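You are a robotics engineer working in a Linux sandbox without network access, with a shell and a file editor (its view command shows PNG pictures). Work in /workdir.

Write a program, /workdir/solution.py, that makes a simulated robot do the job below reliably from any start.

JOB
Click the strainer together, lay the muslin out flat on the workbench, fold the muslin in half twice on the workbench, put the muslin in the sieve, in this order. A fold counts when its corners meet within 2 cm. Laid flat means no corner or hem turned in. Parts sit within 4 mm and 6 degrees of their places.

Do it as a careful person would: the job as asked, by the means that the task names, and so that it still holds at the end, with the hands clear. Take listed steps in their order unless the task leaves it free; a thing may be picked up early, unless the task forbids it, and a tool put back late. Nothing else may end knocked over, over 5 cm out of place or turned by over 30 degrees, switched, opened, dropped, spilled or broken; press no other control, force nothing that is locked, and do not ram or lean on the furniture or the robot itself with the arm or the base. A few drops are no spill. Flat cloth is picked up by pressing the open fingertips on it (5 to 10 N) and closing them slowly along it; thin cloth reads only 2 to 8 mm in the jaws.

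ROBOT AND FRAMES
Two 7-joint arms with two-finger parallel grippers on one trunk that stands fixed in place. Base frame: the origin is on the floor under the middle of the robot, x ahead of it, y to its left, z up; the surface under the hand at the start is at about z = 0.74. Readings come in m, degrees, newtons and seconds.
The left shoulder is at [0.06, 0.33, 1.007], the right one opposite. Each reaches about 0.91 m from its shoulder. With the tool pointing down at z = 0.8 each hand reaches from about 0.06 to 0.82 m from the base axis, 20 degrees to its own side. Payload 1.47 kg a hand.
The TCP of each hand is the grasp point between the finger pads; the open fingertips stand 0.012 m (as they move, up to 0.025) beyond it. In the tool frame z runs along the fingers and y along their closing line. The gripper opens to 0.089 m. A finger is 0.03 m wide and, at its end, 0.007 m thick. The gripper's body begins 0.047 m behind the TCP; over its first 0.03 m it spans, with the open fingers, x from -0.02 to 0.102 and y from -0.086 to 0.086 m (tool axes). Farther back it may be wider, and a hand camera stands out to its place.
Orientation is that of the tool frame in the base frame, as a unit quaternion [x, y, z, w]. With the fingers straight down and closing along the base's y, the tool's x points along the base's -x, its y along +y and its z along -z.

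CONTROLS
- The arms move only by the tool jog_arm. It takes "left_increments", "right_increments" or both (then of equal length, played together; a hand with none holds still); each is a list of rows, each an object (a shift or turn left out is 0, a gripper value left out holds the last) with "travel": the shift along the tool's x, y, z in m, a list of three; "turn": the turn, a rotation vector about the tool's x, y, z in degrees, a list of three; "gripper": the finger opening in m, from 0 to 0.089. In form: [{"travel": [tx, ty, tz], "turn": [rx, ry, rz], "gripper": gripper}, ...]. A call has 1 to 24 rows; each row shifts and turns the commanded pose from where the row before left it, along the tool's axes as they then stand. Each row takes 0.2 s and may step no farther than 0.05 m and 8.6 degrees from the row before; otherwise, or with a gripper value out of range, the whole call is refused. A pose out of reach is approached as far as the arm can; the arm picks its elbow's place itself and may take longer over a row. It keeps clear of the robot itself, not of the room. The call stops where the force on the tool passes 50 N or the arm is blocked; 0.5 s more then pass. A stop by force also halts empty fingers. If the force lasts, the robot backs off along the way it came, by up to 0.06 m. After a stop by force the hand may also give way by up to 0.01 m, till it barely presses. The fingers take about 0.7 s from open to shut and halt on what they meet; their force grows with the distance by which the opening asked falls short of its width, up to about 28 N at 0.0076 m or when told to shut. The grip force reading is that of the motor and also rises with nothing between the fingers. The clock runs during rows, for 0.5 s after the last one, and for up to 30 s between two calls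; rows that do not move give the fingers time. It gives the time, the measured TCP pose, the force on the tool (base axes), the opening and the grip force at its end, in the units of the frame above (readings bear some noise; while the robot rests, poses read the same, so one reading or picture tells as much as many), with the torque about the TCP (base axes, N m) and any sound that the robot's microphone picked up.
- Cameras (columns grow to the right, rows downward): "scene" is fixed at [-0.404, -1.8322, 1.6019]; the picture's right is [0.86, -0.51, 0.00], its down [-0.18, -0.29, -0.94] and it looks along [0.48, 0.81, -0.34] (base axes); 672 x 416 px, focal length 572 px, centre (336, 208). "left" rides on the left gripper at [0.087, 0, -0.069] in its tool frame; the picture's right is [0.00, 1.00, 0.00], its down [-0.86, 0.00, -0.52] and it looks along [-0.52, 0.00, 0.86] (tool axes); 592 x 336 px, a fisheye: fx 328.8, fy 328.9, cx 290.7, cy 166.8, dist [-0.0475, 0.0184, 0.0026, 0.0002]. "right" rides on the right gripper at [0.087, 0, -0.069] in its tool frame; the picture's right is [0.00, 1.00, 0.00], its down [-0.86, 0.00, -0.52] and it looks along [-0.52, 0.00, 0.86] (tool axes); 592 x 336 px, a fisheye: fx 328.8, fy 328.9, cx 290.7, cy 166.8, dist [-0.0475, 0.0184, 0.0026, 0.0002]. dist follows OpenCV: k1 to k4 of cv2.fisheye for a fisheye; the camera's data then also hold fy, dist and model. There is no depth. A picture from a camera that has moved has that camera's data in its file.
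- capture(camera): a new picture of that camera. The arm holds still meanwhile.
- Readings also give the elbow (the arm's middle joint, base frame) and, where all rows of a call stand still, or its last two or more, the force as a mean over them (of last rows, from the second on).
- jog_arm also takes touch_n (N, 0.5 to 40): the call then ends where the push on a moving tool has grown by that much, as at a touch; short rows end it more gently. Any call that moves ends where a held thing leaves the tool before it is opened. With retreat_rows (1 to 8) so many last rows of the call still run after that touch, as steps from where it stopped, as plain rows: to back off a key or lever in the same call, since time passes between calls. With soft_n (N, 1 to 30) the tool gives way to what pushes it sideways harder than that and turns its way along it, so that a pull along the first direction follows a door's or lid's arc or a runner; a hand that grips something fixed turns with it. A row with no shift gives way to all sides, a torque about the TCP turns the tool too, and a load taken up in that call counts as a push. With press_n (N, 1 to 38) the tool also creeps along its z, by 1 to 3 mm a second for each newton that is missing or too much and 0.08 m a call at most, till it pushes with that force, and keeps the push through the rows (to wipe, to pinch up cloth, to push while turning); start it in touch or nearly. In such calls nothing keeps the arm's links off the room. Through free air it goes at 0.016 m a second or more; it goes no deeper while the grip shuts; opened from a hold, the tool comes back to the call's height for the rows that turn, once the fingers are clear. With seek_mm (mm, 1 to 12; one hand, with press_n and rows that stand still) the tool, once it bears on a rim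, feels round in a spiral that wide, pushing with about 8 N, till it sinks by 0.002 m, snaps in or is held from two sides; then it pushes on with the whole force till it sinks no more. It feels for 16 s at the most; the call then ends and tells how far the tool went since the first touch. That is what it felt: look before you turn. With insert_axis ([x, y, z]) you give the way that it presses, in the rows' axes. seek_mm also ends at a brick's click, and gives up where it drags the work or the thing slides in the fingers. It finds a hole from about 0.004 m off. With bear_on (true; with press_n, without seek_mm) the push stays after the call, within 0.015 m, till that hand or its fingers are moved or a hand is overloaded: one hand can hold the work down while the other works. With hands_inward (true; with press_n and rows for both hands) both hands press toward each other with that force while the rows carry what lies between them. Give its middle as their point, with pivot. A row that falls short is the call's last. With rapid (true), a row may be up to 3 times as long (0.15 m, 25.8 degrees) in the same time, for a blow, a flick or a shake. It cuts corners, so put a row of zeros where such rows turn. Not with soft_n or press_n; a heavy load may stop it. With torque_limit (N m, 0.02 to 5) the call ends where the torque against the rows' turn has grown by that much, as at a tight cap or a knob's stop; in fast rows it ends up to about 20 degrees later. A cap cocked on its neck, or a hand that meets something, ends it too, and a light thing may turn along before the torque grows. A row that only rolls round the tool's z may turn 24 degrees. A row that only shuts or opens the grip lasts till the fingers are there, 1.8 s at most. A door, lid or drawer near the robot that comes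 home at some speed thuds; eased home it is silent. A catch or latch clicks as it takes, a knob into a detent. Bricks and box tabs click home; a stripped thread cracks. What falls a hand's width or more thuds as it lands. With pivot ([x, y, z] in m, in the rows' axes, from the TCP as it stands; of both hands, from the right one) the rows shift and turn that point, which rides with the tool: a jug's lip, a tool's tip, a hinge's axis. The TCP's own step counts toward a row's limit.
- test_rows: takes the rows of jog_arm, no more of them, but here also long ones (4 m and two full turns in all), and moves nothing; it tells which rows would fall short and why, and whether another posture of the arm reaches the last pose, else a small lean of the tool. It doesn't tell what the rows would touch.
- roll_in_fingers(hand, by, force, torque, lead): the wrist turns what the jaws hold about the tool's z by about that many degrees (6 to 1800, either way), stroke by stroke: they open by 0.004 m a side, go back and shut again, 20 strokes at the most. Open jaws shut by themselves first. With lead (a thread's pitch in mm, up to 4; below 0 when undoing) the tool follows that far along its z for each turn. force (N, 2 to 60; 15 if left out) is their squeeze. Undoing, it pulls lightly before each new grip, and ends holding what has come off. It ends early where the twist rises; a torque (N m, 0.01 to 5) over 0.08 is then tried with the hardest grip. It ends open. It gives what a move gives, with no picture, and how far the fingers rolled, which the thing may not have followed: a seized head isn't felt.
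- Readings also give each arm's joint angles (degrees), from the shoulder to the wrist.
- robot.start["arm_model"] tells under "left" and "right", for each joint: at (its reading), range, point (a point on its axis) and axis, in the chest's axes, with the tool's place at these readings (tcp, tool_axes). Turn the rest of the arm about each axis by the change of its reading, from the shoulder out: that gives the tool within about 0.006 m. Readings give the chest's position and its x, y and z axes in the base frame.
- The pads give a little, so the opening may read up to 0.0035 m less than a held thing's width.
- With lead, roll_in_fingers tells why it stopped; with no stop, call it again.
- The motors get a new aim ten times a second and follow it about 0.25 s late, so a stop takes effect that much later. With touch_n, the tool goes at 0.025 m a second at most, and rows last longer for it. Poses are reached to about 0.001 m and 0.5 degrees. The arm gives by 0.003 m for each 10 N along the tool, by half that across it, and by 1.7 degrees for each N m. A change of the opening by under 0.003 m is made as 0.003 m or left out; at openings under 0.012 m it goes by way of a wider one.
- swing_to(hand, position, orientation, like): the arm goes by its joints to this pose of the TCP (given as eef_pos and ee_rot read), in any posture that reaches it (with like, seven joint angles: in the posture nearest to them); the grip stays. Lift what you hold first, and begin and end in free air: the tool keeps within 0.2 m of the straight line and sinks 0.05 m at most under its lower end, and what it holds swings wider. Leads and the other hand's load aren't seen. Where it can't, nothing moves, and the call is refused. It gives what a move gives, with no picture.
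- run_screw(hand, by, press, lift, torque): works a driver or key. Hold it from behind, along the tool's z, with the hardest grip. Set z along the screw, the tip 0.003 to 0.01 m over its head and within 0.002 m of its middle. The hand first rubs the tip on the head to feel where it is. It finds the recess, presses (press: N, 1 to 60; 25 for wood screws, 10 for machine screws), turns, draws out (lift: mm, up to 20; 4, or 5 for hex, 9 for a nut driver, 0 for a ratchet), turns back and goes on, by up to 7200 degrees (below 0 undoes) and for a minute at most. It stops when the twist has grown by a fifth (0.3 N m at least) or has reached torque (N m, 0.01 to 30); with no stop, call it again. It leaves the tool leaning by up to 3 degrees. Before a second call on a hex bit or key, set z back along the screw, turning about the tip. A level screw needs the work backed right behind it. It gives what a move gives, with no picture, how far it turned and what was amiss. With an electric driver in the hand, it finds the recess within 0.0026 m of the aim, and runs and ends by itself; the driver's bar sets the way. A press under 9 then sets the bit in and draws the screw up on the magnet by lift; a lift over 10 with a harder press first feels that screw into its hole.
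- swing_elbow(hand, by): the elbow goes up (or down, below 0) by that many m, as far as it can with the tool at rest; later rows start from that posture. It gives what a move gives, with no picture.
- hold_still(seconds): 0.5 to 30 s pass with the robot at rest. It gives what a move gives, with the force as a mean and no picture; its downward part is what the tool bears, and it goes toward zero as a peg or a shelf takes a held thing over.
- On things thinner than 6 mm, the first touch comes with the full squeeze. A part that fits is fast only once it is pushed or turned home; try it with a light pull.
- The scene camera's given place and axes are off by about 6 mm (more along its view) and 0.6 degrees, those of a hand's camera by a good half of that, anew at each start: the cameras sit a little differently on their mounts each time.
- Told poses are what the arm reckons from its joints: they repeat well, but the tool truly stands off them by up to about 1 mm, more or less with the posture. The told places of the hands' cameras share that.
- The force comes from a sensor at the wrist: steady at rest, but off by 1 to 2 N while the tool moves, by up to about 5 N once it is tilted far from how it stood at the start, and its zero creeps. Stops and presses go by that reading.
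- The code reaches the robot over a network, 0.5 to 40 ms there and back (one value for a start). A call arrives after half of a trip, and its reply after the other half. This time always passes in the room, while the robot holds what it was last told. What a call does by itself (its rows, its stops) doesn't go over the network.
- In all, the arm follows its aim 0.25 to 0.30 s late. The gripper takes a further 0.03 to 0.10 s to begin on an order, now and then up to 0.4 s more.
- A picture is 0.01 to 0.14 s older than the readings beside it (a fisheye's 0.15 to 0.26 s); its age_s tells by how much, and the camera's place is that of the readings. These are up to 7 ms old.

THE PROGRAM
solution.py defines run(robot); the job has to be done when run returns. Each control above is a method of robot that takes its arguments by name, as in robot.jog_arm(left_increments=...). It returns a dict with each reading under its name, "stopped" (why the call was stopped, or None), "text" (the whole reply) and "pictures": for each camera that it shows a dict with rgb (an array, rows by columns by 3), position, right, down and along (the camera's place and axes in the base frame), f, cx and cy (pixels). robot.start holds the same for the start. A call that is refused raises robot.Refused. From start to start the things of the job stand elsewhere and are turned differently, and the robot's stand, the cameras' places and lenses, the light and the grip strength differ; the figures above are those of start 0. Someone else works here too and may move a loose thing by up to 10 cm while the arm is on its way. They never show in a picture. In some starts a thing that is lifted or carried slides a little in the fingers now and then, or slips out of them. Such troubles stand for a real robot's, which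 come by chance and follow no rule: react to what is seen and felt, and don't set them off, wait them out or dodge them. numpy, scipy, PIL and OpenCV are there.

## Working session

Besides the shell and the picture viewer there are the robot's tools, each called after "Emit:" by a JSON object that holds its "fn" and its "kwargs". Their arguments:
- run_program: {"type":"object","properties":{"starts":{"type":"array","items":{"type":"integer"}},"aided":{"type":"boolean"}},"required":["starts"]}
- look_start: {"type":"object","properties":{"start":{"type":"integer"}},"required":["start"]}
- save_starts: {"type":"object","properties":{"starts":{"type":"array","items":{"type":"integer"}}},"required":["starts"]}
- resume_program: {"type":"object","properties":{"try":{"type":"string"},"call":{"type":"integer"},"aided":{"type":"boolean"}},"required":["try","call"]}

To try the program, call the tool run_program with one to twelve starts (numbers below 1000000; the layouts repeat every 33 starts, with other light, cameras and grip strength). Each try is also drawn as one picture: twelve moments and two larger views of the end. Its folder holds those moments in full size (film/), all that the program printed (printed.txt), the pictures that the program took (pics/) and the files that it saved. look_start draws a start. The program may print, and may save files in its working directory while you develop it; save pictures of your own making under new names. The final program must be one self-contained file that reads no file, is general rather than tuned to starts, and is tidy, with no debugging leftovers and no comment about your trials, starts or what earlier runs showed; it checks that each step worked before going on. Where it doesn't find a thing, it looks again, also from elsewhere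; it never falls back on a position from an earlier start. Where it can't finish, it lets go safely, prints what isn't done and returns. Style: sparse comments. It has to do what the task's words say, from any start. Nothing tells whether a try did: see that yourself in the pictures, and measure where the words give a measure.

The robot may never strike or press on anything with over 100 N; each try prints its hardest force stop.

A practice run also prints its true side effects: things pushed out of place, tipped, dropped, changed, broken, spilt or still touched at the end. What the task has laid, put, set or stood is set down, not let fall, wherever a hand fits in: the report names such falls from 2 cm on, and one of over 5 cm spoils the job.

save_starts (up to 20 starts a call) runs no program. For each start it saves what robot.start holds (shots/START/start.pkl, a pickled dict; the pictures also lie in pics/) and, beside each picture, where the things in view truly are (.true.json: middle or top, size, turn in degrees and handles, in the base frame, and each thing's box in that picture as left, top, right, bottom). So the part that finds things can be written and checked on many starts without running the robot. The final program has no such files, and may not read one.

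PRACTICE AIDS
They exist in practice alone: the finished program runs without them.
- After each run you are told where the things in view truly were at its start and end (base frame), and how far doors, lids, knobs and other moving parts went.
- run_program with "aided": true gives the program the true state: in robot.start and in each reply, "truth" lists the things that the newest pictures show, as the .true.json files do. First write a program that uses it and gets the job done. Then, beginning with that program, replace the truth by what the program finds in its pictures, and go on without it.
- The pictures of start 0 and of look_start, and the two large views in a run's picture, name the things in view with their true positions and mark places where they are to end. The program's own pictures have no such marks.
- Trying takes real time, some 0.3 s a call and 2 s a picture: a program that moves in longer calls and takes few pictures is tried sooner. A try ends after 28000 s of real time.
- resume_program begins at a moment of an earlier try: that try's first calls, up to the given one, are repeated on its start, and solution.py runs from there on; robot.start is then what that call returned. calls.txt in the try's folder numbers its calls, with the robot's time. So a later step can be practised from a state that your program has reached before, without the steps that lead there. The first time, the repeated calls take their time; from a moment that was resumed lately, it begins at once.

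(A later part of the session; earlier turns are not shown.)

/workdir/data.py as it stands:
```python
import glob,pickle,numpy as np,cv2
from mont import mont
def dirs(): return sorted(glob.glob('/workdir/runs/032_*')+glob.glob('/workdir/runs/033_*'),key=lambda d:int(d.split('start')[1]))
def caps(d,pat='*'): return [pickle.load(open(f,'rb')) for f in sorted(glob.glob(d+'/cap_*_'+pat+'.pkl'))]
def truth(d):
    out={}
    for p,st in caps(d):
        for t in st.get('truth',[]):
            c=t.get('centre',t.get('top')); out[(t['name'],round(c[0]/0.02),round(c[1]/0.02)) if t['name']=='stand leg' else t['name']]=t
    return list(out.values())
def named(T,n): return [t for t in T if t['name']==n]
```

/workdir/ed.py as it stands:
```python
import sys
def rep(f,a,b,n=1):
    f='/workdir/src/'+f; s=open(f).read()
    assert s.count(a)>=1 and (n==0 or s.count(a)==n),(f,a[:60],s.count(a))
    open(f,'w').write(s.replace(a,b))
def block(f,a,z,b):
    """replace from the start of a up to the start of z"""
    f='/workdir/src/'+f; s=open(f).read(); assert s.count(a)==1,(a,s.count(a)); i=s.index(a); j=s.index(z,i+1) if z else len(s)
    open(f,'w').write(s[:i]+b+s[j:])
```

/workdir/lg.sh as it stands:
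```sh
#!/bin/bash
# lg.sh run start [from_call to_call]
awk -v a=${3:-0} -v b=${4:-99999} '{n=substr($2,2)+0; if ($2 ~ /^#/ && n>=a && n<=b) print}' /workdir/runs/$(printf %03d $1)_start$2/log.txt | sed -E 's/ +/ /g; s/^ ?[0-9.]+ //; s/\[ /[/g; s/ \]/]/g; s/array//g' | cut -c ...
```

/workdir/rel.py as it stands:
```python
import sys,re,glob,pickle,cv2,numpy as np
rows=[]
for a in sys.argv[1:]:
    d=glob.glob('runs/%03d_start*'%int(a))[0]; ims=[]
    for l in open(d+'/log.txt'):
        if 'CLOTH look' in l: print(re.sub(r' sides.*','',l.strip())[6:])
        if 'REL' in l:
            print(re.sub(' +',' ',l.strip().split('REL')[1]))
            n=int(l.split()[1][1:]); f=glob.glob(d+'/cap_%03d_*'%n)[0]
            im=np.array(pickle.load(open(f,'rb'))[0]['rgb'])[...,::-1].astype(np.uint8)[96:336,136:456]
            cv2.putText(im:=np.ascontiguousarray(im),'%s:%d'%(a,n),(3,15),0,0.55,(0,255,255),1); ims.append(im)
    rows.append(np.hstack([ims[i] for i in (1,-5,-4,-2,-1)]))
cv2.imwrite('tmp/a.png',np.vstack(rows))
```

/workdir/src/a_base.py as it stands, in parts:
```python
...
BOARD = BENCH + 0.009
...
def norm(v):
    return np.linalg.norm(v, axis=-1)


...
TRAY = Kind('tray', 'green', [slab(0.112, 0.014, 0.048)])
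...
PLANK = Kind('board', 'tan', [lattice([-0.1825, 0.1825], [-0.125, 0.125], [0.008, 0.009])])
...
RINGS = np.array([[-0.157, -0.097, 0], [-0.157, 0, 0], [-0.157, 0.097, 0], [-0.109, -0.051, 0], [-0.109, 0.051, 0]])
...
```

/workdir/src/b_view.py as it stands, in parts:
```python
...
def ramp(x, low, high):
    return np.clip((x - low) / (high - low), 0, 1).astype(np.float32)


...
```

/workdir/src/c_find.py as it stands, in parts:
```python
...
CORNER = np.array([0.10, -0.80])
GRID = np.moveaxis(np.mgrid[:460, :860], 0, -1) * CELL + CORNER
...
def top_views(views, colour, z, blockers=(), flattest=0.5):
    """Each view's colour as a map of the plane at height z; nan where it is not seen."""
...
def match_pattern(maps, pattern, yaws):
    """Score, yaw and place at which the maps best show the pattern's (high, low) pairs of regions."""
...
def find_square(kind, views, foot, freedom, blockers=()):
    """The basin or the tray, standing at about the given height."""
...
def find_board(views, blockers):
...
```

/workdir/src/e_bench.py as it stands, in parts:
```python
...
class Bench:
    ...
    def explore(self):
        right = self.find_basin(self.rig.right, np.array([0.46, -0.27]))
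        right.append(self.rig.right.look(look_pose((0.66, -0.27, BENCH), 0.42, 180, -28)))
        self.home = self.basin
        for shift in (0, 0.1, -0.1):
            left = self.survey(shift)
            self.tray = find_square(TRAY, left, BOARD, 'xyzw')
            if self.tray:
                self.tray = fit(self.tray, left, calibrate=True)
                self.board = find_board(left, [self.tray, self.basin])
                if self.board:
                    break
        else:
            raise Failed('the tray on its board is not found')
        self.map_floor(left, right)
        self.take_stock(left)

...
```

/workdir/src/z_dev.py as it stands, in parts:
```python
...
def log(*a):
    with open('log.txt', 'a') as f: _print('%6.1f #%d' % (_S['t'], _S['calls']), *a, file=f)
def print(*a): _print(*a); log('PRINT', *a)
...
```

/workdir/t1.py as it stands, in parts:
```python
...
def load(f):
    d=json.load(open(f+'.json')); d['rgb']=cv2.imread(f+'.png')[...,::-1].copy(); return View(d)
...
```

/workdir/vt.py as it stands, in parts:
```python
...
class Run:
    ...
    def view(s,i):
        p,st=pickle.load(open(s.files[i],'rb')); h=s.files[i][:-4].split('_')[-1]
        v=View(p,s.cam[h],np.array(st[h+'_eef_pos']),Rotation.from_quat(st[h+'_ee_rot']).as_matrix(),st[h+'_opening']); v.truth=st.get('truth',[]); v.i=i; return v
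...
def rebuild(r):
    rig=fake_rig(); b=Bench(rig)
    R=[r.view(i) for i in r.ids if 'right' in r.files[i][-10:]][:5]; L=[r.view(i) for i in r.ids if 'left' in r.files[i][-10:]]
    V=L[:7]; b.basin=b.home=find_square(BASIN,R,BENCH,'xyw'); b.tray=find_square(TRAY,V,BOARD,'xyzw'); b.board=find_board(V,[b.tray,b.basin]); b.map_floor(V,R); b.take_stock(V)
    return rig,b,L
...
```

Emit:
{"fn": "resume_program", "kwargs": {"try": "058_start9", "call": 270, "aided": true}}

```text
start 9: the program ran to its end; ended at 511 s after 50 calls; force stops 0; side effects: none; picture: runs/061_start9/film.png
truly, at the start (base frame, m): catch basin middle [0.369, -0.296, 0.758], turned -91.0 degrees; mesh tray middle [0.507, 0.458, 0.769], turned -100.0 degrees; drain plug middle [0.298, 0.296, 0.766], turned -138.0 degrees; stand leg middle [0.399, 0.246, 0.79], turned 129.0 degrees; stand leg middle [0.388, 0.289, 0.79], turned 115.0 degrees; stand leg middle [0.324, 0.494, 0.781], turned -28.0 degrees; stand leg middle [0.471, 0.292, 0.79], turned -114.0 degrees; muslin middle [0.611, -0.287, 0.76], its own corners [[0.703, -0.225, 0.741], [0.667, -0.337, 0.741], [0.614, -0.439, 0.756], [0.481, -0.223, 0.746]], 34% lying open; workbench top [0.63, 0.3, 0.74], turned -90.0 degrees; sieve top [0.507, 0.458, 0.764], turned -100.0 degrees; strainer board middle [0.455, 0.355, 0.751], turned -90.0 degrees
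truly, at the end (base frame, m): catch basin middle [0.331, -0.36, 0.758], turned -90.0 degrees; mesh tray middle [0.331, -0.361, 0.84], turned 180.0 degrees; stand leg middle [0.413, -0.278, 0.787], turned -87.0 degrees; stand leg middle [0.249, -0.278, 0.787], turned -160.0 degrees; muslin middle [0.434, 0.0, 0.741], its own corners [[0.599, 0.167, 0.741], [0.597, -0.16, 0.741], [0.266, -0.17, 0.741], [0.264, 0.164, 0.741]], 99% lying open; workbench top [0.63, 0.3, 0.74], turned -90.0 degrees; sieve top [0.331, -0.361, 0.835], turned -90.0 degrees; strainer board middle [0.455, 0.355, 0.751], turned -90.0 degrees
```

```bash
cd /workdir; python3 rel.py 61; W=130 ./lg.sh 61 9 24 38 | grep ' \. '; for s in 10 5; do W=250 ./lg.sh 58 $s | grep -v ' \. [lr] ' | awk '/STATE/{f++} f>=1 && f<=3' | sed -E 's/ top .*//'; done
```

```text
#7 CLOTH look [ 0.496 -0.001] [0.332 0.277] yaw -83.7 area 0.605 [ 26. 119.   3.  33.] [[615, -36, 741], [652, -96, 741], [376, -182, 741], [365, 155, 741]] top 0.784 open 0.61
 before [-7 26 -2] [-7 28 -1] [0.0, 0.0]
 low [-7 26 -2] [-7 28 -1] [84.8, 84.8]
 z -18 [-7 25 -1] [-7 27 -1] [84.8, 84.8]
 z -7 [-7 25 4] [-7 28 2] [84.8, 84.8]
 z 4 [-6 23 12] [-6 26 11] [84.8, 84.8]
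 close [-2 24 14] [-2 27 14] [62.0, 61.6]
 close [-2 23 14] [-3 26 14] [23.2, 23.2]
 close [-4 21 15] [-3 26 14] [1.6, 1.6]
#50 CLOTH look [ 0.434 -0.001] [0.336 0.334] yaw -89.6 area 1.003 [ 4.  7.  3. 10.] [[599, 167, 741], [597, -160, 741], [266, -170, 741], [264, 164, 741]] top 0.744 open 0.99
#24 . l [0.2566 0.1394 0.7481] [36 -4 18 168 -98 27 58] F [0.3, 0.7, 0.4] g 0.0848 0.0 
#24 . r [0.2568 -0.1388 0.7486] [36 -4 18 168 -97 26 57] F [0.0, -0.1, 0.0] g 0.0848 0.1 
#26 . l [0.2566 0.1395 0.7554] [36 -6 18 169 -95 26 55] F [0.3, 0.7, 0.3] g 0.0848 0.1 
#26 . r [0.2557 -0.1397 0.7565] [36 -7 18 170 -95 26 55] F [-0.1, 0.0, 0.1] g 0.0848 0.0 
#28 . l [0.257 0.1391 0.7676] [36 -11 18 171 -88 24 47] F [0.2, 0.5, 0.3] g 0.0848 0.0 
#28 . r [0.2568 -0.1385 0.7668] [36 -10 18 171 -88 25 48] F [0.2, 0.0, -0.1] g 0.0848 0.0 
#30 . l [0.2558 0.1401 0.778] [37 -15 17 173 -82 24 42] F [0.1, 0.7, 0.4] g 0.0848 0.1 
#30 . r [0.2562 -0.1403 0.7786] [37 -15 17 173 -82 23 41] F [-0.1, 0.0, 0.1] g 0.0848 0.0 
#32 . l [0.2483 0.139 0.7783] [39 -16 18 174 -80 24 41] F [0.0, 0.5, 0.6] g 0.062 0.2 
#32 . r [0.2483 -0.1395 0.7778] [38 -16 18 174 -81 24 42] F [-0.1, 0.1, 0.1] g 0.0616 0.2 
#34 . l [0.2288 0.1404 0.7711] [41 -16 21 175 -77 25 45] F [0.4, 0.5, 0.3] g 0.0232 0.0 
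#34 . r [0.2293 -0.1395 0.7716] [41 -16 21 175 -78 25 45] F [0.2, -0.2, 0.2] g 0.0232 0.0 
#36 . l [0.2201 0.1399 0.7648] [42 -15 22 175 -79 25 48] F [0.2, 0.7, 0.3] g 0.0016 28.0 
#36 . r [0.2202 -0.1409 0.7646] [42 -15 23 175 -79 25 49] F [0.2, -0.1, 0.6] g 0.0016 28.3 
#38 . l [0.2491 0.1406 0.8041] [44 -27 14 177 -63 25 24] F [0.1, 0.3, 0.4] g 0.0016 27.9 
#38 . r [0.25 -0.1408 0.8043] [44 -27 14 177 -64 25 25] F [-0.3, -0.1, -0.1] g 0.0016 28.4 
#253 STATE None
#253 corners [([694, -214], -134, 0.11), ([616, -438], 130, 0.06), ([678, -362], 100, 0.1), ([480, -218], -42, 0.1), ([708, -304], -179, 0.25), ([470, -300], -2, 0.28)]
#266 CLOTH look [0.507 -0.09] [0.326 0.266] yaw -66.2 area 0.596 [42. 117. 1. 6.] [[646, -107, 741], [689, -176, 744], [449, -293, 744], [362, 27, 742]]
#266 STATE None
#266 corners [([452, -292], 65, 0.11), ([692, -180], 168, 0.1), ([362, 24], -42, 0.06)]
#266 hem [0.362 0.024 0.74] [0.452 -0.292 0.74] 15.897489741925085 0.2920874992765743
#272 !! ['stopped in row 18 (right hand): the force on the tool passed its limit at 50 N (the readings are from after the stop); the commanded pose is now the m']
#280 CLOTH before scoop [[564, -27, 741], [577, -244, 741], [325, -282, 741], [246, 32, 742]]
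#286 CLOTH snap [[564, -27, 741], [577, -244, 741], [325, -281, 741], [246, 32, 742]]
#286 PRINT trying again: the muslin is not in the fingers
#297 CLOTH look [0.409 -0.118] [0.334 0.296] yaw 0.0 area 0.765 [42. 4. 22. 60.] [[564, -27, 741], [577, -244, 741], [325, -281, 741], [246, 32, 742]]
#297 STATE None
#297 corners [([560, -28], -145, 0.08), ([284, -256], 51, 0.09), ([576, -242], 143, 0.12), ([248, 30], -51, 0.1), ([450, -266], 86, 0.46)]
#297 hem [0.56 -0.028 0.74] [0.248 0.03 0.74] -100.53092785267484 0.289328104951065
#309 !! ['stopped in row 5 (left hand): the held thing left the tool; the commanded pose is now the measured one']
#309 PRINT trying again: stopped in row 5 (left hand): the held thing left the tool; the commanded pose is now the measured one
#319 CLOTH look [0.536 -0.261] [0.162 0.152] yaw -90.0 area 0.178 [47. 27. 20. 17.] [[467, -303, 748], [457, -278, 741], [580, -236, 741], [494, -262, 740]]
#324 CLOTH look [0.534 -0.259] [0.156 0.145] yaw 17.2 area 0.159 [18. 40. 32. 22.] [[467, -303, 748], [457, -278, 741], [580, -236, 741], [494, -262, 740]]
#485 STATE None
#485 corners [([798, -268], -130, 0.03), ([716, -488], 129, 0.07), ([580, -274], -34, 0.11), ([782, -410], 104, 0.13), ([808, -366], 171, 0.39)]
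#498 CLOTH look [0.658 -0.189] [0.272 0.262] yaw -78.4 area 0.417 [27. 130. 33. 0.] [[804, -252, 741], [837, -313, 741], [547, -406, 741], [533, -74, 741]]
#504 CLOTH look [0.675 -0.225] [0.327 0.288] yaw -83.7 area 0.585 [17. 135. 1. 36.] [[804, -252, 741], [837, -313, 741], [547, -406, 741], [533, -74, 741]]
#504 STATE None
#504 corners [([550, -402], 46, 0.11), ([826, -336], 132, 0.09), ([534, -76], -59, 0.08)]
#504 hem [0.534 -0.076 0.74] [0.55 -0.402 0.74] 2.8098081360702736 0.271614225259725
#504 PRINT trying again: there is no room for the hands on the muslin
#509 CLOTH look [0.658 -0.191] [0.277 0.263] yaw -77.7 area 0.422 [28. 130. 34. 0.] [[804, -252, 741], [837, -313, 741], [547, -406, 741], [533, -74, 741]]
#514 CLOTH look [0.675 -0.223] [0.327 0.287] yaw -83.0 area 0.584 [18. 135. 2. 34.] [[804, -252, 741], [837, -313, 741], [547, -406, 741], [533, -74, 741]]
#514 STATE None
#514 corners [([554, -402], 51, 0.05), ([826, -336], 133, 0.1), ([534, -76], -59, 0.08)]
#514 hem [0.534 -0.076 0.74] [0.554 -0.402 0.74] 3.510678430267319 0.21423650288919033
#514 PRINT trying again: there is no room for the hands on the muslin
#519 CLOTH look [0.659 -0.19] [0.275 0.263] yaw -78.1 area 0.422 [27. 131. 32. 0.] [[804, -252, 741], [837, -313, 741], [547, -406, 741], [533, -74, 741]]
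#524 CLOTH look [0.675 -0.224] [0.327 0.287] yaw -83.3 area 0.586 [17. 135. 1. 35.] [[804, -252, 741], [837, -313, 741], [547, -406, 741], [533, -74, 741]]
```

```bash
cd /workdir; W=140 ./lg.sh 58 10 254 275 | grep ' \. '; W=140 ./lg.sh 58 5 486 493 | grep ' \. ';  ./lg.sh 58 10 | grep front;  ./lg.sh 58 5 | grep front; python3 t19.py 58 10 253 266 297 324; cp tmp/a.png tmp/b.png; python3 t19.py 58 5 485 498 504 r504; python3 -c "
import cv2,numpy as np
cv2.imwrite('tmp/a.png',np.vstack([cv2.imread('tmp/b.png'),cv2.imread('tmp/a.png')]))"
```

```text
#254 . r [0.3597 -0.4305 1.] [-18 -32 0 140 0 71 -19] F [-0.2, 0.3, 0.2] g 0.0887 0.1 
#255 . l [0.4861 -0.1926 0.925] [52 46 -2 58 2 76 48] F [1.2, -0.2, 0.1] g 0.0 22.8 
#256 . l [0.4886 -0.2299 0.8024] [53 62 -1 50 1 69 50] F [0.8, -0.2, 0.1] g 0.0 22.5 
#257 . l [0.49 -0.2299 0.7792] [53 64 -1 50 1 67 50] F [0.7, -0.1, 0.1] g 0.0 22.9 {'touch_n': 4}
#258 . l [0.4904 -0.2298 0.7656] [53 65 -1 50 1 66 51] F [0.7, -0.3, 0.8] g 0.0 22.8 {'touch_n': 1.5}
#259 . l [0.3774 0.0033 0.7656] [48 18 -2 132 1 30 44] F [0.8, -0.7, 3.0] g 0.0 22.4 {'press_n': 3}
#260 . l [0.372 0.0139 0.7656] [48 16 -2 134 1 29 43] F [0.8, -1.2, 3.8] g 0.0 23.1 {'press_n': 3}
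#261 . l [0.3723 0.0139 0.8243] [48 8 -2 133 0 39 44] F [0.8, 0.3, 0.0] g 0.0 22.2 
#262 . l [0.3723 0.0143 0.9301] [47 -3 -2 126 0 56 44] F [1.1, 0.1, 0.0] g 0.0 22.9 
#262 . r [0.3602 -0.4303 1.0001] [-18 -32 0 140 0 71 -19] F [-0.3, 0.0, 0.6] g 0.0887 0.0 
#263 . l [0.4225 0.0359 1.1316] [56 -21 -27 120 30 60 -72] F [0.4, -0.4, -0.2] g 0.0887 0.1 
#263 . r [0.4221 -0.291 1.1305] [8 -20 -22 117 32 91 -104] F [-0.5, -0.3, 0.4] g 0.0887 0.1 
#267 . l [0.4101 -0.0075 0.924] [49 6 -6 117 1 57 59] F [0.9, -0.4, 0.3] g 0.0 22.6 
#267 . r [0.4678 -0.2082 0.9245] [15 -5 2 130 0 55 -90] F [-0.2, 0.2, 0.2] g 0.0 21.0 
#268 . l [0.4107 -0.0082 0.8045] [48 17 -4 124 2 39 58] F [0.4, -0.4, 0.0] g 0.0 22.6 
#268 . r [0.4682 -0.2108 0.8036] [15 8 2 138 0 34 -90] F [-0.3, 0.2, 0.3] g 0.0 21.1 
#269 . l [0.4105 -0.009 0.7781] [51 21 -7 125 4 34 57] F [0.5, 0.3, 0.4] g 0.0 22.7 {'touch_n': 4}
#269 . r [0.468 -0.2101 0.7785] [15 12 1 138 -1 30 -89] F [-0.3, 0.0, 0.5] g 0.0 21.4 {'touch_n': 4}
#270 . l [0.4107 -0.008 0.7655] [51 22 -7 125 4 33 57] F [0.7, -0.1, 0.9] g 0.0 22.4 {'touch_n': 1.5}
#271 . r [0.4688 -0.2099 0.7656] [15 14 2 138 -1 28 -88] F [0.1, 0.1, 0.9] g 0.0 21.3 {'touch_n': 1.5}
#272 . l [0.292 -0.0068 0.7656] [58 12 -2 142 0 26 59] F [-0.1, 0.0, 1.2] g 0.0 22.8 {'press_n': 3}
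#272 . r [0.3035 -0.2167 0.7667] [20 -8 6 166 1 28 -72] F [-0.7, 0.4, 0.6] g 0.0 21.5 {'press_n': 3}
#273 . l [0.2928 -0.0065 0.8249] [58 2 -2 141 -1 37 60] F [0.5, 0.0, 0.2] g 0.0 22.2 
#273 . r [0.3049 -0.2171 0.8269] [21 -22 5 164 2 43 -73] F [-0.3, 0.0, 0.4] g 0.0 21.5 
#274 . l [0.2929 -0.0059 0.891] [57 -6 -1 137 -1 49 60] F [0.5, 0.0, -0.1] g 0.0 22.8 
#275 . l [0.3182 0.061 0.9996] [52 -20 -5 132 -2 68 52] F [0.6, 0.2, 0.4] g 0.0 22.5 
#486 . l [0.3604 0.429 0.9975] [21 -38 -32 140 -20 74 0] F [0.6, 0.3, -0.3] g 0.0888 0.1 
#487 . r [0.5887 -0.2836 0.9273] [6 30 -4 81 7 88 15] F [0.0, 0.5, -0.3] g 0.0 23.0 
#488 . r [0.5892 -0.2821 0.8072] [6 38 -4 89 8 73 13] F [-0.3, 0.7, 0.5] g 0.0 22.7 
#489 . r [0.5881 -0.2836 0.7804] [5 40 -3 91 9 69 12] F [0.2, 0.5, 0.0] g 0.0 22.4 {'touch_n': 4}
#490 . r [0.5895 -0.2828 0.7694] [5 41 -3 90 9 68 12] F [0.1, 0.8, 0.5] g 0.0 22.8 {'touch_n': 1.5}
#491 . r [0.513 -0.026 0.7681] [25 40 5 93 12 62 36] F [0.0, -0.5, 2.2] g 0.0 22.3 {'press_n': 3}
#492 . r [0.4669 0.1302 0.7686] [38 51 8 75 12 66 52] F [0.1, 0.4, -0.1] g 0.0 22.5 {'press_n': 3}
#493 . r [0.4674 0.1298 0.8286] [37 46 8 74 12 72 53] F [0.2, 0.4, -0.6] g 0.0 22.3 
#38 front 0.232088577051315 side -0.44781669128455415 board [0.861 0.2166 0.74] 11.241547801417765
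#38 front 0.3301024436154582 side -0.49676344061275474 board [0.5784 0.302 0.74] 0.16340929925870945
```

View /workdir/tmp/a.png

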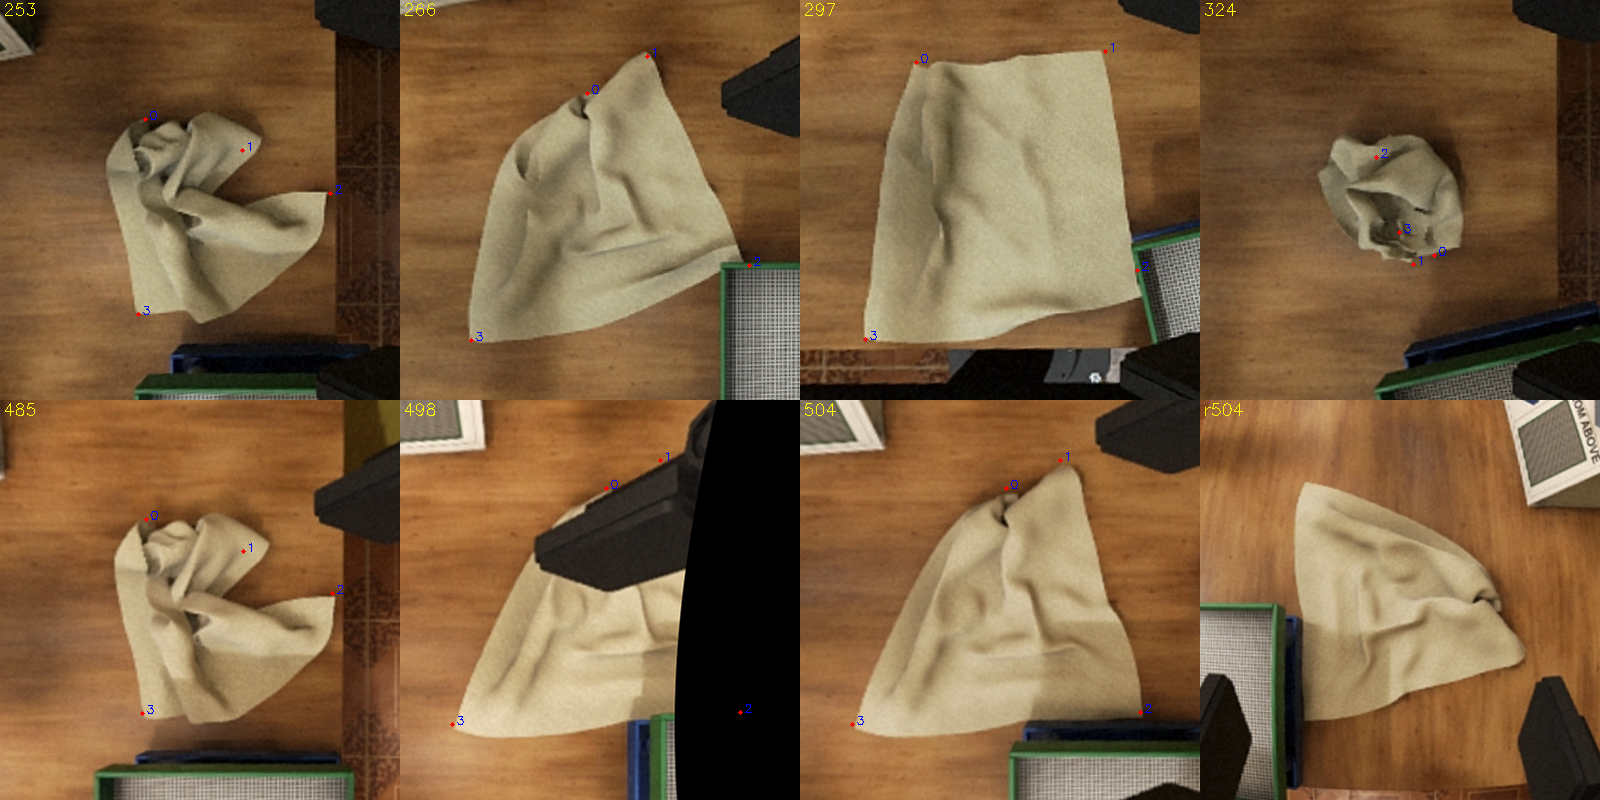

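```bash
cd /workdir; cat > tr.py <<'E'
import sys,re,glob,numpy as np,ast
want=sys.argv[1]
for n in sys.argv[2:]:
  for d in sorted(glob.glob('runs/%03d_start*'%int(n))):
    L=open(d+'/log.txt').read(); m=re.search(r'front ([\d.]+)',L)
    e=float(m[1])*1000; edge=round((e-30)/50)*50+30; st='?'; o=[]; y=None
    for l in L.split('\n'):
        if 'STATE' in l: st=l.split()[-1][0]
        if 'CLOTH' in l and st==want and ('look' not in l or (want=='1' and len(o)==3)):
            c=np.array(ast.literal_eval(re.search(r'\[\[.*\]\]',l)[0]))
            if y is None: y=int(c[:,1].mean())
            if len(o)<2: c=c-[edge,y,741]
            else: c=c-c[2]
            if want=='1' and len(o)<2: c=c[[0,3]]
            o.append(' '.join('%d,%d,%d'%tuple(p) for p in c))
    if o: print(d.split('start')[1],' | '.join(o))
E
python3 tr.py 2 58; echo; python3 tr.py 1 58; grep -n "def find_board" -A32 src/c_find.py
```

```text
16 -30,-8,-1 -23,11,-6 -30,-2,-4 -36,1,-2 | -19,-8,42 -9,12,25 -6,0,20 -5,2,17 | -15,4,22 7,12,5 0,0,0 3,2,-2 | -10,-3,0 11,5,0 0,0,0 -6,7,0
2 -29,3,-1 -18,-2,-3 -26,-6,-4 -33,5,-6 | -15,1,38 -7,-1,21 -10,-5,28 -6,6,22 | 2,8,10 6,1,-6 0,0,0 11,6,-5 | -1,7,3 6,-2,-1 0,0,0 0,11,-1
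20 -30,-3,22 -24,1,-8 -34,-2,-10 -21,4,1 | -18,-11,46 -3,5,6 -8,0,13 -17,4,27 | -16,0,33 7,1,-8 0,0,0 -3,10,13 | -16,-4,1 2,-4,-1 0,0,0 -19,0,-1
22 -33,0,-3 -26,1,-9 -33,-3,-8 -36,1,-7 | -10,-2,26 3,11,8 -3,2,18 -3,3,16 | -8,0,8 10,2,-11 0,0,0 1,0,-2 | -6,1,-1 13,-3,-11 0,0,0 -6,5,-2
6 -17,12,3 -10,9,-1 -28,-21,-10 -23,0,-10 | -10,15,31 -2,9,15 -4,-16,18 -10,4,27 | 17,26,12 19,17,-3 0,0,0 9,18,9 | 30,5,10 32,0,0 0,0,0 11,11,0
7 -33,-9,-6 -26,10,-9 -32,-1,-8 -36,-1,-4 | -4,-7,12 6,20,-1 3,8,2 0,2,6 | -15,-7,11 8,9,-6 0,0,0 -7,-3,4 | -3,0,1 46,-17,0 0,0,0 -3,-2,0
9 -30,-4,-4 -26,1,-9 -34,1,-8 -33,1,-6 | -12,-3,28 -27,2,-25 2,4,7 -3,5,13 | -15,5,20 -15,-48,-17 0,0,0 -1,5,6 | -6,-3,1 17,-78,0 0,0,0 -3,4,0

16 -10,1,-1 -7,2,0 | -11,-2,10 -12,-2,13 | -11,0,20 6,-13,-1 0,0,0 -1,-4,22 | -2,3,2 6,-13,-1 0,0,0 8,1,1
18 -17,8,-8 -5,-10,16 | -15,7,21 0,-9,27 | -19,28,33 -8,32,-2 0,0,0 -3,5,1 | -1,33,3 -8,31,-2 0,0,0 -1,5,1
2 -14,-3,-3 -10,0,2 | -14,-5,13 -9,-3,18 | -37,-11,30 -2,-9,-1 0,0,0 -1,-11,28 | 10,-4,2 -2,-8,0 0,0,0 14,-3,0
20 -15,2,-8 -1,-9,23 | -15,0,20 4,-9,29 | -25,-8,35 -5,-10,0 0,0,0 -9,-25,5 | -5,-7,25 -5,-10,0 0,0,0 -5,-15,2
22 -13,-1,-2 -8,0,1 | -11,-3,14 -9,-2,16 | -23,-7,31 -1,-8,-1 0,0,0 0,-7,18 | 3,-3,2 -1,-8,0 0,0,0 7,-2,1
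6 -10,-7,-1 -2,4,10 | -7,-8,12 2,4,18 | -23,-29,22 5,-36,-1 0,0,0 2,-23,15 | 9,-34,7 4,-36,-1 0,0,0 8,-22,-1
7 -11,4,0 -5,-1,9 | -12,3,8 -2,-3,20 | -8,3,14 3,-11,-1 0,0,0 -6,-2,19 | -3,5,2 3,-11,0 0,0,0 4,1,4
9 -17,-6,-7 -14,-4,0 | -16,-8,18 -14,-7,19 | -31,-6,32 -6,-6,-2 0,0,0 -7,-8,19 | -3,-2,2 -5,-5,-1 0,0,0 1,-2,1
110:def find_board(views, blockers):
111-    def pattern(q):
112-        out = (np.abs(q) - PLANK.points[-1])[..., :2].max(-1)
113-        ring = norm(q[:, :, None] - RINGS).min(-1)
114-        return [(np.abs(out + 0.008) < 0.007, np.abs(out - 0.008) < 0.007), ((ring > 0.019) & (ring < 0.026), ring < 0.017)]
115-
116-    score, yaw, xy = match_pattern(top_views(views, 'tan', BOARD + 0.003, blockers), pattern, range(-60, 61, 3))
117-    return fit(Body(PLANK, xyz(xy, BENCH), spin(yaw)), views, 'xyw', (5, 2.5), blockers) if score > 0.15 else None
118-
119-
120-def find_rim(views, axis, within, span, blockers):
121-    """Where the bench ends along x (axis 0) or y (axis 1): the straight edge that all views put in one place."""
122-    steps = 0
123-    for colour in ('tone', 'pale'):
124-        maps = np.moveaxis(top_views(views, colour, BENCH, blockers), 1 + axis, 1)
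125-        across = CORNER[1 - axis] + CELL * np.arange(maps.shape[2])
126-        maps = maps[:, :, (across > span[0]) & (across < span[1])]
127-        steps = steps + np.abs(ndimage.gaussian_filter(maps, (0, 1, 6), (0, 1, 0), truncate=2.5))
128-    seen = np.isfinite(steps).sum(0) > 1
129-    score = np.sqrt(np.minimum(agreed(steps, 2), 0.2)).sum(1) / (seen.sum(1) + 10)
130-    along = CORNER[axis] + CELL * np.arange(len(score))
131-    i = np.where((along > within[0]) & (along < within[1]), score, 0).argmax()
132-    a, b, c = score[i - 1:i + 2] ** 2
133-    if b < 0.01:
134-        raise Failed('the edge of the workbench is not seen')
135-    log('rim', np.round(score[i], 2), np.round(np.where((along > within[0]) & (along < within[1]) & (abs(along - along[i]) > 0.008), score, 0).max(), 2))  #D
136-    return along[i] + CELL * np.clip((c - a) / max(4 * b - 2 * a - 2 * c, 1e-9), -1, 1)
137-
138-
139-def coverage(body, views, blockers):
140-    """How well the body's colour fills its silhouette and stops there."""
141-    scores = []
142-    for view in views:
```

```bash
cd /workdir; grep -n "def match_pattern" -A28 src/c_find.py; cat > t28.py <<'E'
import sys
from vt import *
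seen=set()
for d in sorted(glob.glob('runs/0[345]*_start*'),reverse=True):
    n,s=map(int,re.findall(r'\d+',d))
    if s in seen or not os.path.exists(d+'/log.txt'): continue
    m=re.search(r'front (\S+) side (\S+) board \[(.*?)\] (\S+)',open(d+'/log.txt').read())
    if not m: continue
    seen.add(s)
    for f in sorted(glob.glob(d+'/cap_*left.pkl'))[:4]:
        t=[t for t in pickle.load(open(f,'rb'))[1].get('truth',[]) if t['name']=='strainer board']
        if t:
            e=(np.array(m[3].split(),float)[:2]-t[0]['centre'][:2])*1000
            if norm(e)>5: print(n,s,e)
            break
print(len(seen))
r=Run(58,10); L=[r.view(i) for i in r.ids if 'left' in r.files[i][-10:]][:7]
tray=find_square(TRAY,L,BOARD,'xyzw')
M=top_views(L,'tan',BOARD+0.003,[tray])
ims=[np.uint8(np.nan_to_num(f(M),nan=0.5)*255)[::-1,::-1] for f in (lambda M:np.nanmean(M,0),lambda M:np.fmin.reduce(M))]
print(ims[0].shape, CORNER)
a=np.hstack(ims); a=cv2.resize(a,None,fx=0.6,fy=0.6)
b=np.hstack([cv2.resize(v.rgb[...,::-1].astype(np.uint8),(a.shape[1]//3,200)) for v in L[2:5]])
cv2.imwrite('tmp/a.png',np.vstack([np.dstack([a]*3)[:,:b.shape[1]],b]))
E
python3 -W ignore t28.py
```

```text
54:def match_pattern(maps, pattern, yaws):
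55-    """Score, yaw and place at which the maps best show the pattern's (high, low) pairs of regions."""
56-    count = np.isfinite(maps[:, ::2, ::2]).sum(0)
57-    seen, known = np.float32(np.nansum(maps[:, ::2, ::2], 0) / np.maximum(count, 1)), np.float32(count > 0)
58-    offsets = xyz(np.moveaxis(np.mgrid[-62:63, -62:63], 0, -1) * 2 * CELL, 0)
59-    tries = []
60-    for yaw in yaws:
61-        score = 0
62-        for pair in pattern(offsets @ spin(yaw)):
63-            high, low, n_high, n_low = (cv2.filter2D(image, -1, region / region.sum(), borderType=cv2.BORDER_CONSTANT)
64-                                        for image in (seen, known) for region in pair)
65-            score = score + high * n_low - low * n_high
66-        tries.append((score.max(), yaw, GRID[::2, ::2][np.unravel_index(score.argmax(), score.shape)]))
67-    return max(tries)
68-
69-
70-def find_square(kind, views, foot, freedom, blockers=()):
71-    """The basin or the tray, standing at about the given height."""
72-    def pattern(q):
73-        out = np.abs(q).max(-1)
74-        return [(np.abs(out - 0.106) < 0.008, np.abs(out - 0.126) < 0.008)]
75-
76-    maps = top_views(views, kind.colour, foot + kind.length - 0.004, blockers)
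77-    score, yaw, xy = match_pattern(maps, pattern, range(-45, 45, 5))
78-    body = fit(Body(kind, xyz(xy, foot), spin(yaw)), views, freedom, (14, 8, 4, 2.5, 2), blockers)
79-    return body if score > 0.12 and body.match > 0.2 else None
80-
81-
82-def follow(basin, before, after, blockers):
58 10 [ 416.  -130.4]
19
(460, 860) [ 0.1 -0.8]
```

View /workdir/tmp/a.png

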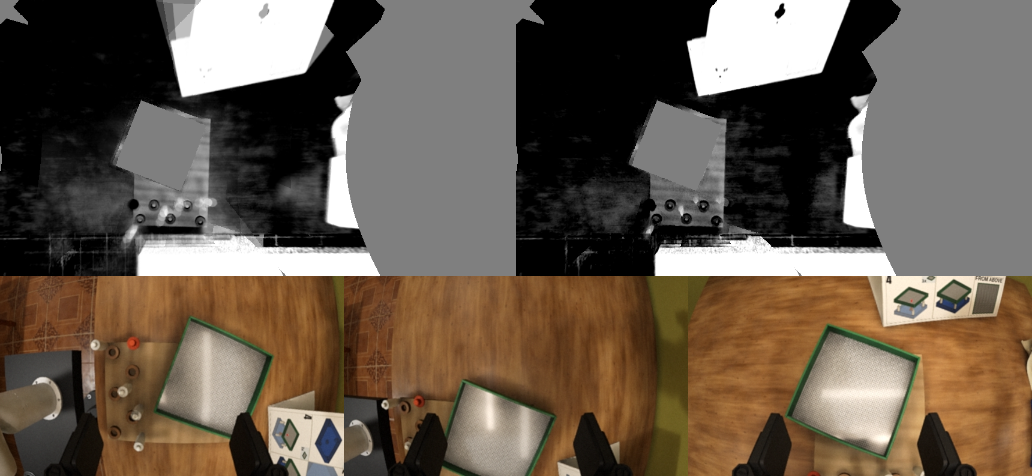

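```bash
cd /workdir; cat > t28.py <<'E'
import sys
from vt import *
seen=set()
def pattern(q):
    out = (np.abs(q) - PLANK.points[-1])[..., :2].max(-1)
    ring = norm(q[:, :, None] - RINGS).min(-1)
    return [(np.abs(out + 0.008) < 0.007, np.abs(out - 0.008) < 0.007), ((ring > 0.019) & (ring < 0.026), ring < 0.017)]
for d in sorted(glob.glob('runs/0[2345]*_start*'),reverse=True):
    n,s=map(int,re.findall(r'\d+',d))
    if s in seen or not os.path.exists(d+'/log.txt') or 'front' not in open(d+'/log.txt').read(): continue
    try:
        r=Run(n,s); L=[r.view(i) for i in [i for i in r.ids if 'left' in r.files[i][-10:]][:7]]
        t=np.array([t for v in L for t in v.truth if t['name']=='strainer board'][0]['centre'][:2])
    except Exception as e: continue
    seen.add(s)
    tray=find_square(TRAY,L,BOARD,'xyzw')
    M=top_views(L,'tan',BOARD+0.003,[tray]); Pl=top_views(L,'pale',BOARD+0.003,[tray])
    on=(np.abs(GRID-t)<[0.09,0.09]).all(-1); far=(np.abs(GRID-t)>[0.22,0.17]).any(-1)
    o='%d %s'%(s,np.nanpercentile(Pl[:,on],[50,80]).round(2))
    for X in M, np.where(Pl>0.6,np.nan,M):
        a=match_pattern(X,pattern,range(-21,22,3)); b=match_pattern(np.where(far,X,np.nan),pattern,range(-60,61,6))
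        o+=' | %.2f %3.0f %.2f'%(a[0],norm(a[2]-t)*1000,b[0])
    print(o,flush=True)
E
timeout 570 python3 -W ignore t28.py | paste - - 
```

```text
9 [0.24 0.3 ] | 0.32   3 0.21 | 0.33   3 0.17	7 [0.22 0.36] | 0.26   1 0.24 | 0.26   1 0.14
6 [0.29 0.34] | 0.34   2 0.20 | 0.34   2 0.16	5 [0.32 0.35] | 0.29   3 0.18 | 0.30   3 0.16
32 [0.21 0.27] | 0.29   1 0.21 | 0.30   1 0.17	22 [0.25 0.28] | 0.27   1 0.22 | 0.27   1 0.15
20 [0.3  0.33] | 0.33   2 0.17 | 0.33   2 0.16	2 [0.22 0.27] | 0.26   3 0.17 | 0.26   3 0.19
18 [0.32 0.35] | 0.32   4 0.17 | 0.32   4 0.18	16 [0.21 0.25] | 0.28   1 0.27 | 0.29   1 0.16
14 [0.26 0.29] | 0.30   2 0.19 | 0.30   2 0.16	10 [0.22 0.26] | 0.28 430 0.26 | 0.26   3 0.20
15 [0.32 0.36] | 0.36   1 0.22 | 0.37   1 0.12	12 [0.25 0.3 ] | 0.35   1 0.20 | 0.35   1 0.15
26 [0.25 0.31] | 0.28   2 0.20 | 0.27   2 0.16	29 [0.23 0.28] | 0.31   1 0.25 | 0.31   1 0.16
4 [0.3  0.33] | 0.37   1 0.17 | 0.37   1 0.18	17 [0.28 0.34] | 0.33   1 0.18 | 0.32   1 0.16
1 [0.31 0.34] | 0.32   3 0.19 | 0.32   3 0.17	
```

```bash
cd /workdir; python3 - <<'E'
from ed import *
rep('c_find.py',"def match_pattern(maps, pattern, yaws):","def match_pattern(maps, pattern, yaws, penalty=0.0):")
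rep('c_find.py',"        score = 0\n        for pair","        score = -penalty\n        for pair")
rep('c_find.py',"def find_board(views, blockers):\n",'def find_board(views, tray, basin):\n    """The board near the tray; whatever is much paler than wood is left out."""\n')
rep('c_find.py',"    score, yaw, xy = match_pattern(top_views(views, 'tan', BOARD + 0.003, blockers), pattern, range(-60, 61, 3))\n",
"""    maps = top_views(views, 'tan', BOARD + 0.003, [tray, basin])
    away = ramp(norm(GRID[::2, ::2] - tray.p[:2]), 0.2, 1.2)
    score, yaw, xy = match_pattern(np.where(maps < 0.99, maps, np.nan), pattern, range(-60, 61, 3), away)
""")
rep('c_find.py',"views, 'xyw', (5, 2.5), blockers) if score > 0.15","views, 'xyw', (5, 2.5), [tray, basin]) if score > 0.15")
rep('e_bench.py',"find_board(left, [self.tray, self.basin])","find_board(left, self.tray, self.basin)")
E
sed -i 's/find_board(V,\[b.tray,b.basin\])/find_board(V,b.tray,b.basin)/' vt.py
W=200 ./lg.sh 58 14 | grep -v ' \. [lr] ' | awk '/left the tool/{f=1} f' | head -22;  W=200 ./lg.sh 58 5 | grep -v ' \. [lr] ' | awk '/left the tool/{f=1} /STATE/{exit} f' | grep -v 'CHECK basin'| head -40 | cut -c1-150
```

```text
#100 !! ['stopped in row 24 (left hand): the held thing left the tool; the commanded pose is now the measured one']
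#100 PRINT trying again: stopped in row 24 (left hand): the held thing left the tool; the commanded pose is now the measured one
#131 CHECK leg [0.36 0.472 0.751] err [-0.1 2.5 -0.] tilt 90/90 m 1.54
#131 CHECK leg [0.41 0.52 0.751] err [0.5 2.2 -0.] tilt 90/90 m 1.52
#131 CHECK leg [0.414 0.164 0.751] err [-0.3 1.3 -0.1] tilt 90/90 m 1.39
#131 CHECK leg [0.375 0.34 0.79] err [-0.1 0.8 0.] tilt 0/0 m 1.21
#140 CHECK basin [0.417 0.026 0.758] err [0.8 0.6 0.] tilt 0/0 yaw -0.5 m 0.99
#150 refit [0.3756 0.3391 0.79] 0 1.45 free [0.3756 0.3392 0.7919] 0 1.46
#150 CHECK leg [0.376 0.339 0.79] err [0.6 0.1 0.] tilt 0/0 m 1.45
#150 plan leg 1 [(([0.3756, 0.3391, 0.808]), 0, -165, 0), (([0.3341, -0.0557, 0.805]), 0, 135, 0)]
#153 before pick [0.3043 0.0854 0.] 0.8482142857142857
#156 picked 0.0215
#156 carry [[376, 339, 842], [423, 287, 842], [456, 237, 842], [465, 189, 838], [451, 143, 855], [422, 99, 855], [389, 56, 823], [362, 12, 823], [342, -33, 857]]
#160 CHECK basin [0.417 0.026 0.758] err [0.7 0.8 0.] tilt 0/0 yaw -0.5 m 0.79 watched at hover
#160 CHECK leg [0.333 -0.055 0.839] err [1.2 -0.4 0.2] tilt 0/0 m 0.00 in hand
#162 first stop [-0.0292 0.2106 1.5]
#164 !! ['heard: snap']
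#164 pressed [1.4708 -1.8894 0.2] True
#172 refit [0.3599 0.4693 0.751] 90 1.53 free [0.3599 0.4697 0.7534] 90 1.1
#172 CHECK leg [0.36 0.469 0.751] err [-0.1 0.3 -0.] tilt 90/90 m 1.53
#172 plan leg 4 [(([0.3549, 0.4842, 0.7684]), 58, 109, 30), (([0.4879, 0.0939, 0.8027]), 32, 49, 8)]
#178 before pick [0.7145 0.6426 0.] 0.959731543624161
#79 !! ['stopped in row 8 (left hand): the held thing left the tool; the commanded pose is now the measured one']
#79 PRINT trying again: stopped in row 8 (left hand): the held thing left the tool; the commanded pose is now the measured one
#110 CHECK plug [0.487 0.295 0.763] err [-0.6 0.3 0.5] tilt 113/113 m 1.64
#110 CHECK leg [0.39 0.119 0.751] err [-1.9 -0.2 -0.] tilt 90/90 m 1.67
#110 CHECK leg [0.512 0.135 0.751] err [-0.9 0.4 -0.] tilt 90/90 m 1.57
#110 CHECK leg [0.456 0.444 0.781] err [-0.8 0.5 0.] tilt 0/0 m 1.54
#110 CHECK leg [0.409 0.242 0.79] err [-0.9 0.4 0.] tilt 0/0 m 1.29
#127 refit [0.41 0.2422 0.79] 0 1.56 free [0.4099 0.2421 0.7912] 0 1.56
#127 CHECK leg [0.41 0.242 0.79] err [-0. 0.2 0.] tilt 0/0 m 1.56
#127 plan leg 1 [(([0.41 , 0.2422, 0.808]), 0, 135, 0), (([0.3825, -0.1568, 0.805]), 0, 90, 0)]
#130 before pick [0.0886 -0.1131 0.] 0.6486486486486487
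#133 picked 0.0221
#133 carry [[410, 242, 842], [450, 192, 842], [484, 143, 841], [507, 94, 841], [516, 46, 855], [509, 0, 855], [486, -46, 823], [450, -91, 823], [406, 
#137 CHECK leg [0.382 -0.157 0.841] err [0.4 0.2 0.2] tilt 0/0 m 0.00 in hand
#139 first stop [0.0817 -0.362 1.3]
#141 !! ['heard: snap']
#141 pressed [0.9817 -2.062 0.] True
#149 refit [0.4563 0.444 0.781] 0 1.4 free [0.4563 0.4439 0.7824] 0 1.43
#149 CHECK leg [0.456 0.444 0.781] err [-0.7 -0. 0.] tilt 0/0 m 1.40
#149 plan leg 3 [(([0.4563, 0.444 , 0.799]), 0, -150, 0), (([0.5465, -0.1577, 0.805]), 0, 150, 0)]
#152 before pick [0.5353 0.1577 0.] 0.7053571428571429
#155 picked 0.0221
#155 carry [[456, 444, 828], [477, 399, 842], [495, 353, 849], [507, 307, 858], [512, 259, 859], [510, 211, 838], [504, 162, 841], [497, 112, 842], [4
#160 CHECK leg [0.545 -0.158 0.836] err [-0.5 0.3 -0.1] tilt 0/0 m 0.00 in hand
#162 first stop [0.0251 -0.3598 1.1]
#164 !! ['heard: snap']
#164 pressed [1.0251 -1.2598 -0.3] True
#172 refit [0.3911 0.1183 0.751] 90 1.7 free [0.391 0.1184 0.7518] 89 1.21
#172 CHECK leg [0.391 0.118 0.751] err [-0.9 -0.7 -0.] tilt 90/90 m 1.70
#172 plan leg 4 [(([0.39 , 0.1027, 0.7697]), 52, -94, 0), (([0.5331, -0.0076, 0.8026]), 38, 41, 8)]
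#178 before pick [-0.2349 0.0521 0.] 0.9272727272727272
#181 picked 0.0216
#181 carry [[390, 103, 795], [414, 95, 808], [437, 87, 805], [458, 76, 816], [477, 63, 828], [494, 47, 845], [509, 29, 853], [523, 8, 856]]
#185 CHECK leg [0.546 0.005 0.839] err [-0.8 -0.5 1.] tilt 0/0 m 0.00 in hand
#187 first stop [0.5072 0.0899 2.2381]
#189 !! ['heard: snap']
#189 pressed [2.0072 -1.4101 0.6381] True
#197 refit [0.5127 0.1352 0.751] 90 1.77 free [0.5119 0.1354 0.7559] 92 1.34
#197 CHECK leg [0.513 0.135 0.751] err [-0.3 0.2 -0.] tilt 90/90 m 1.77
#197 plan leg 2 [(([0.5171, 0.1211, 0.7708]), 45, -73, 150), (([0.3999, -0.01 , 0.8018]), 45, 137, 8)]
```

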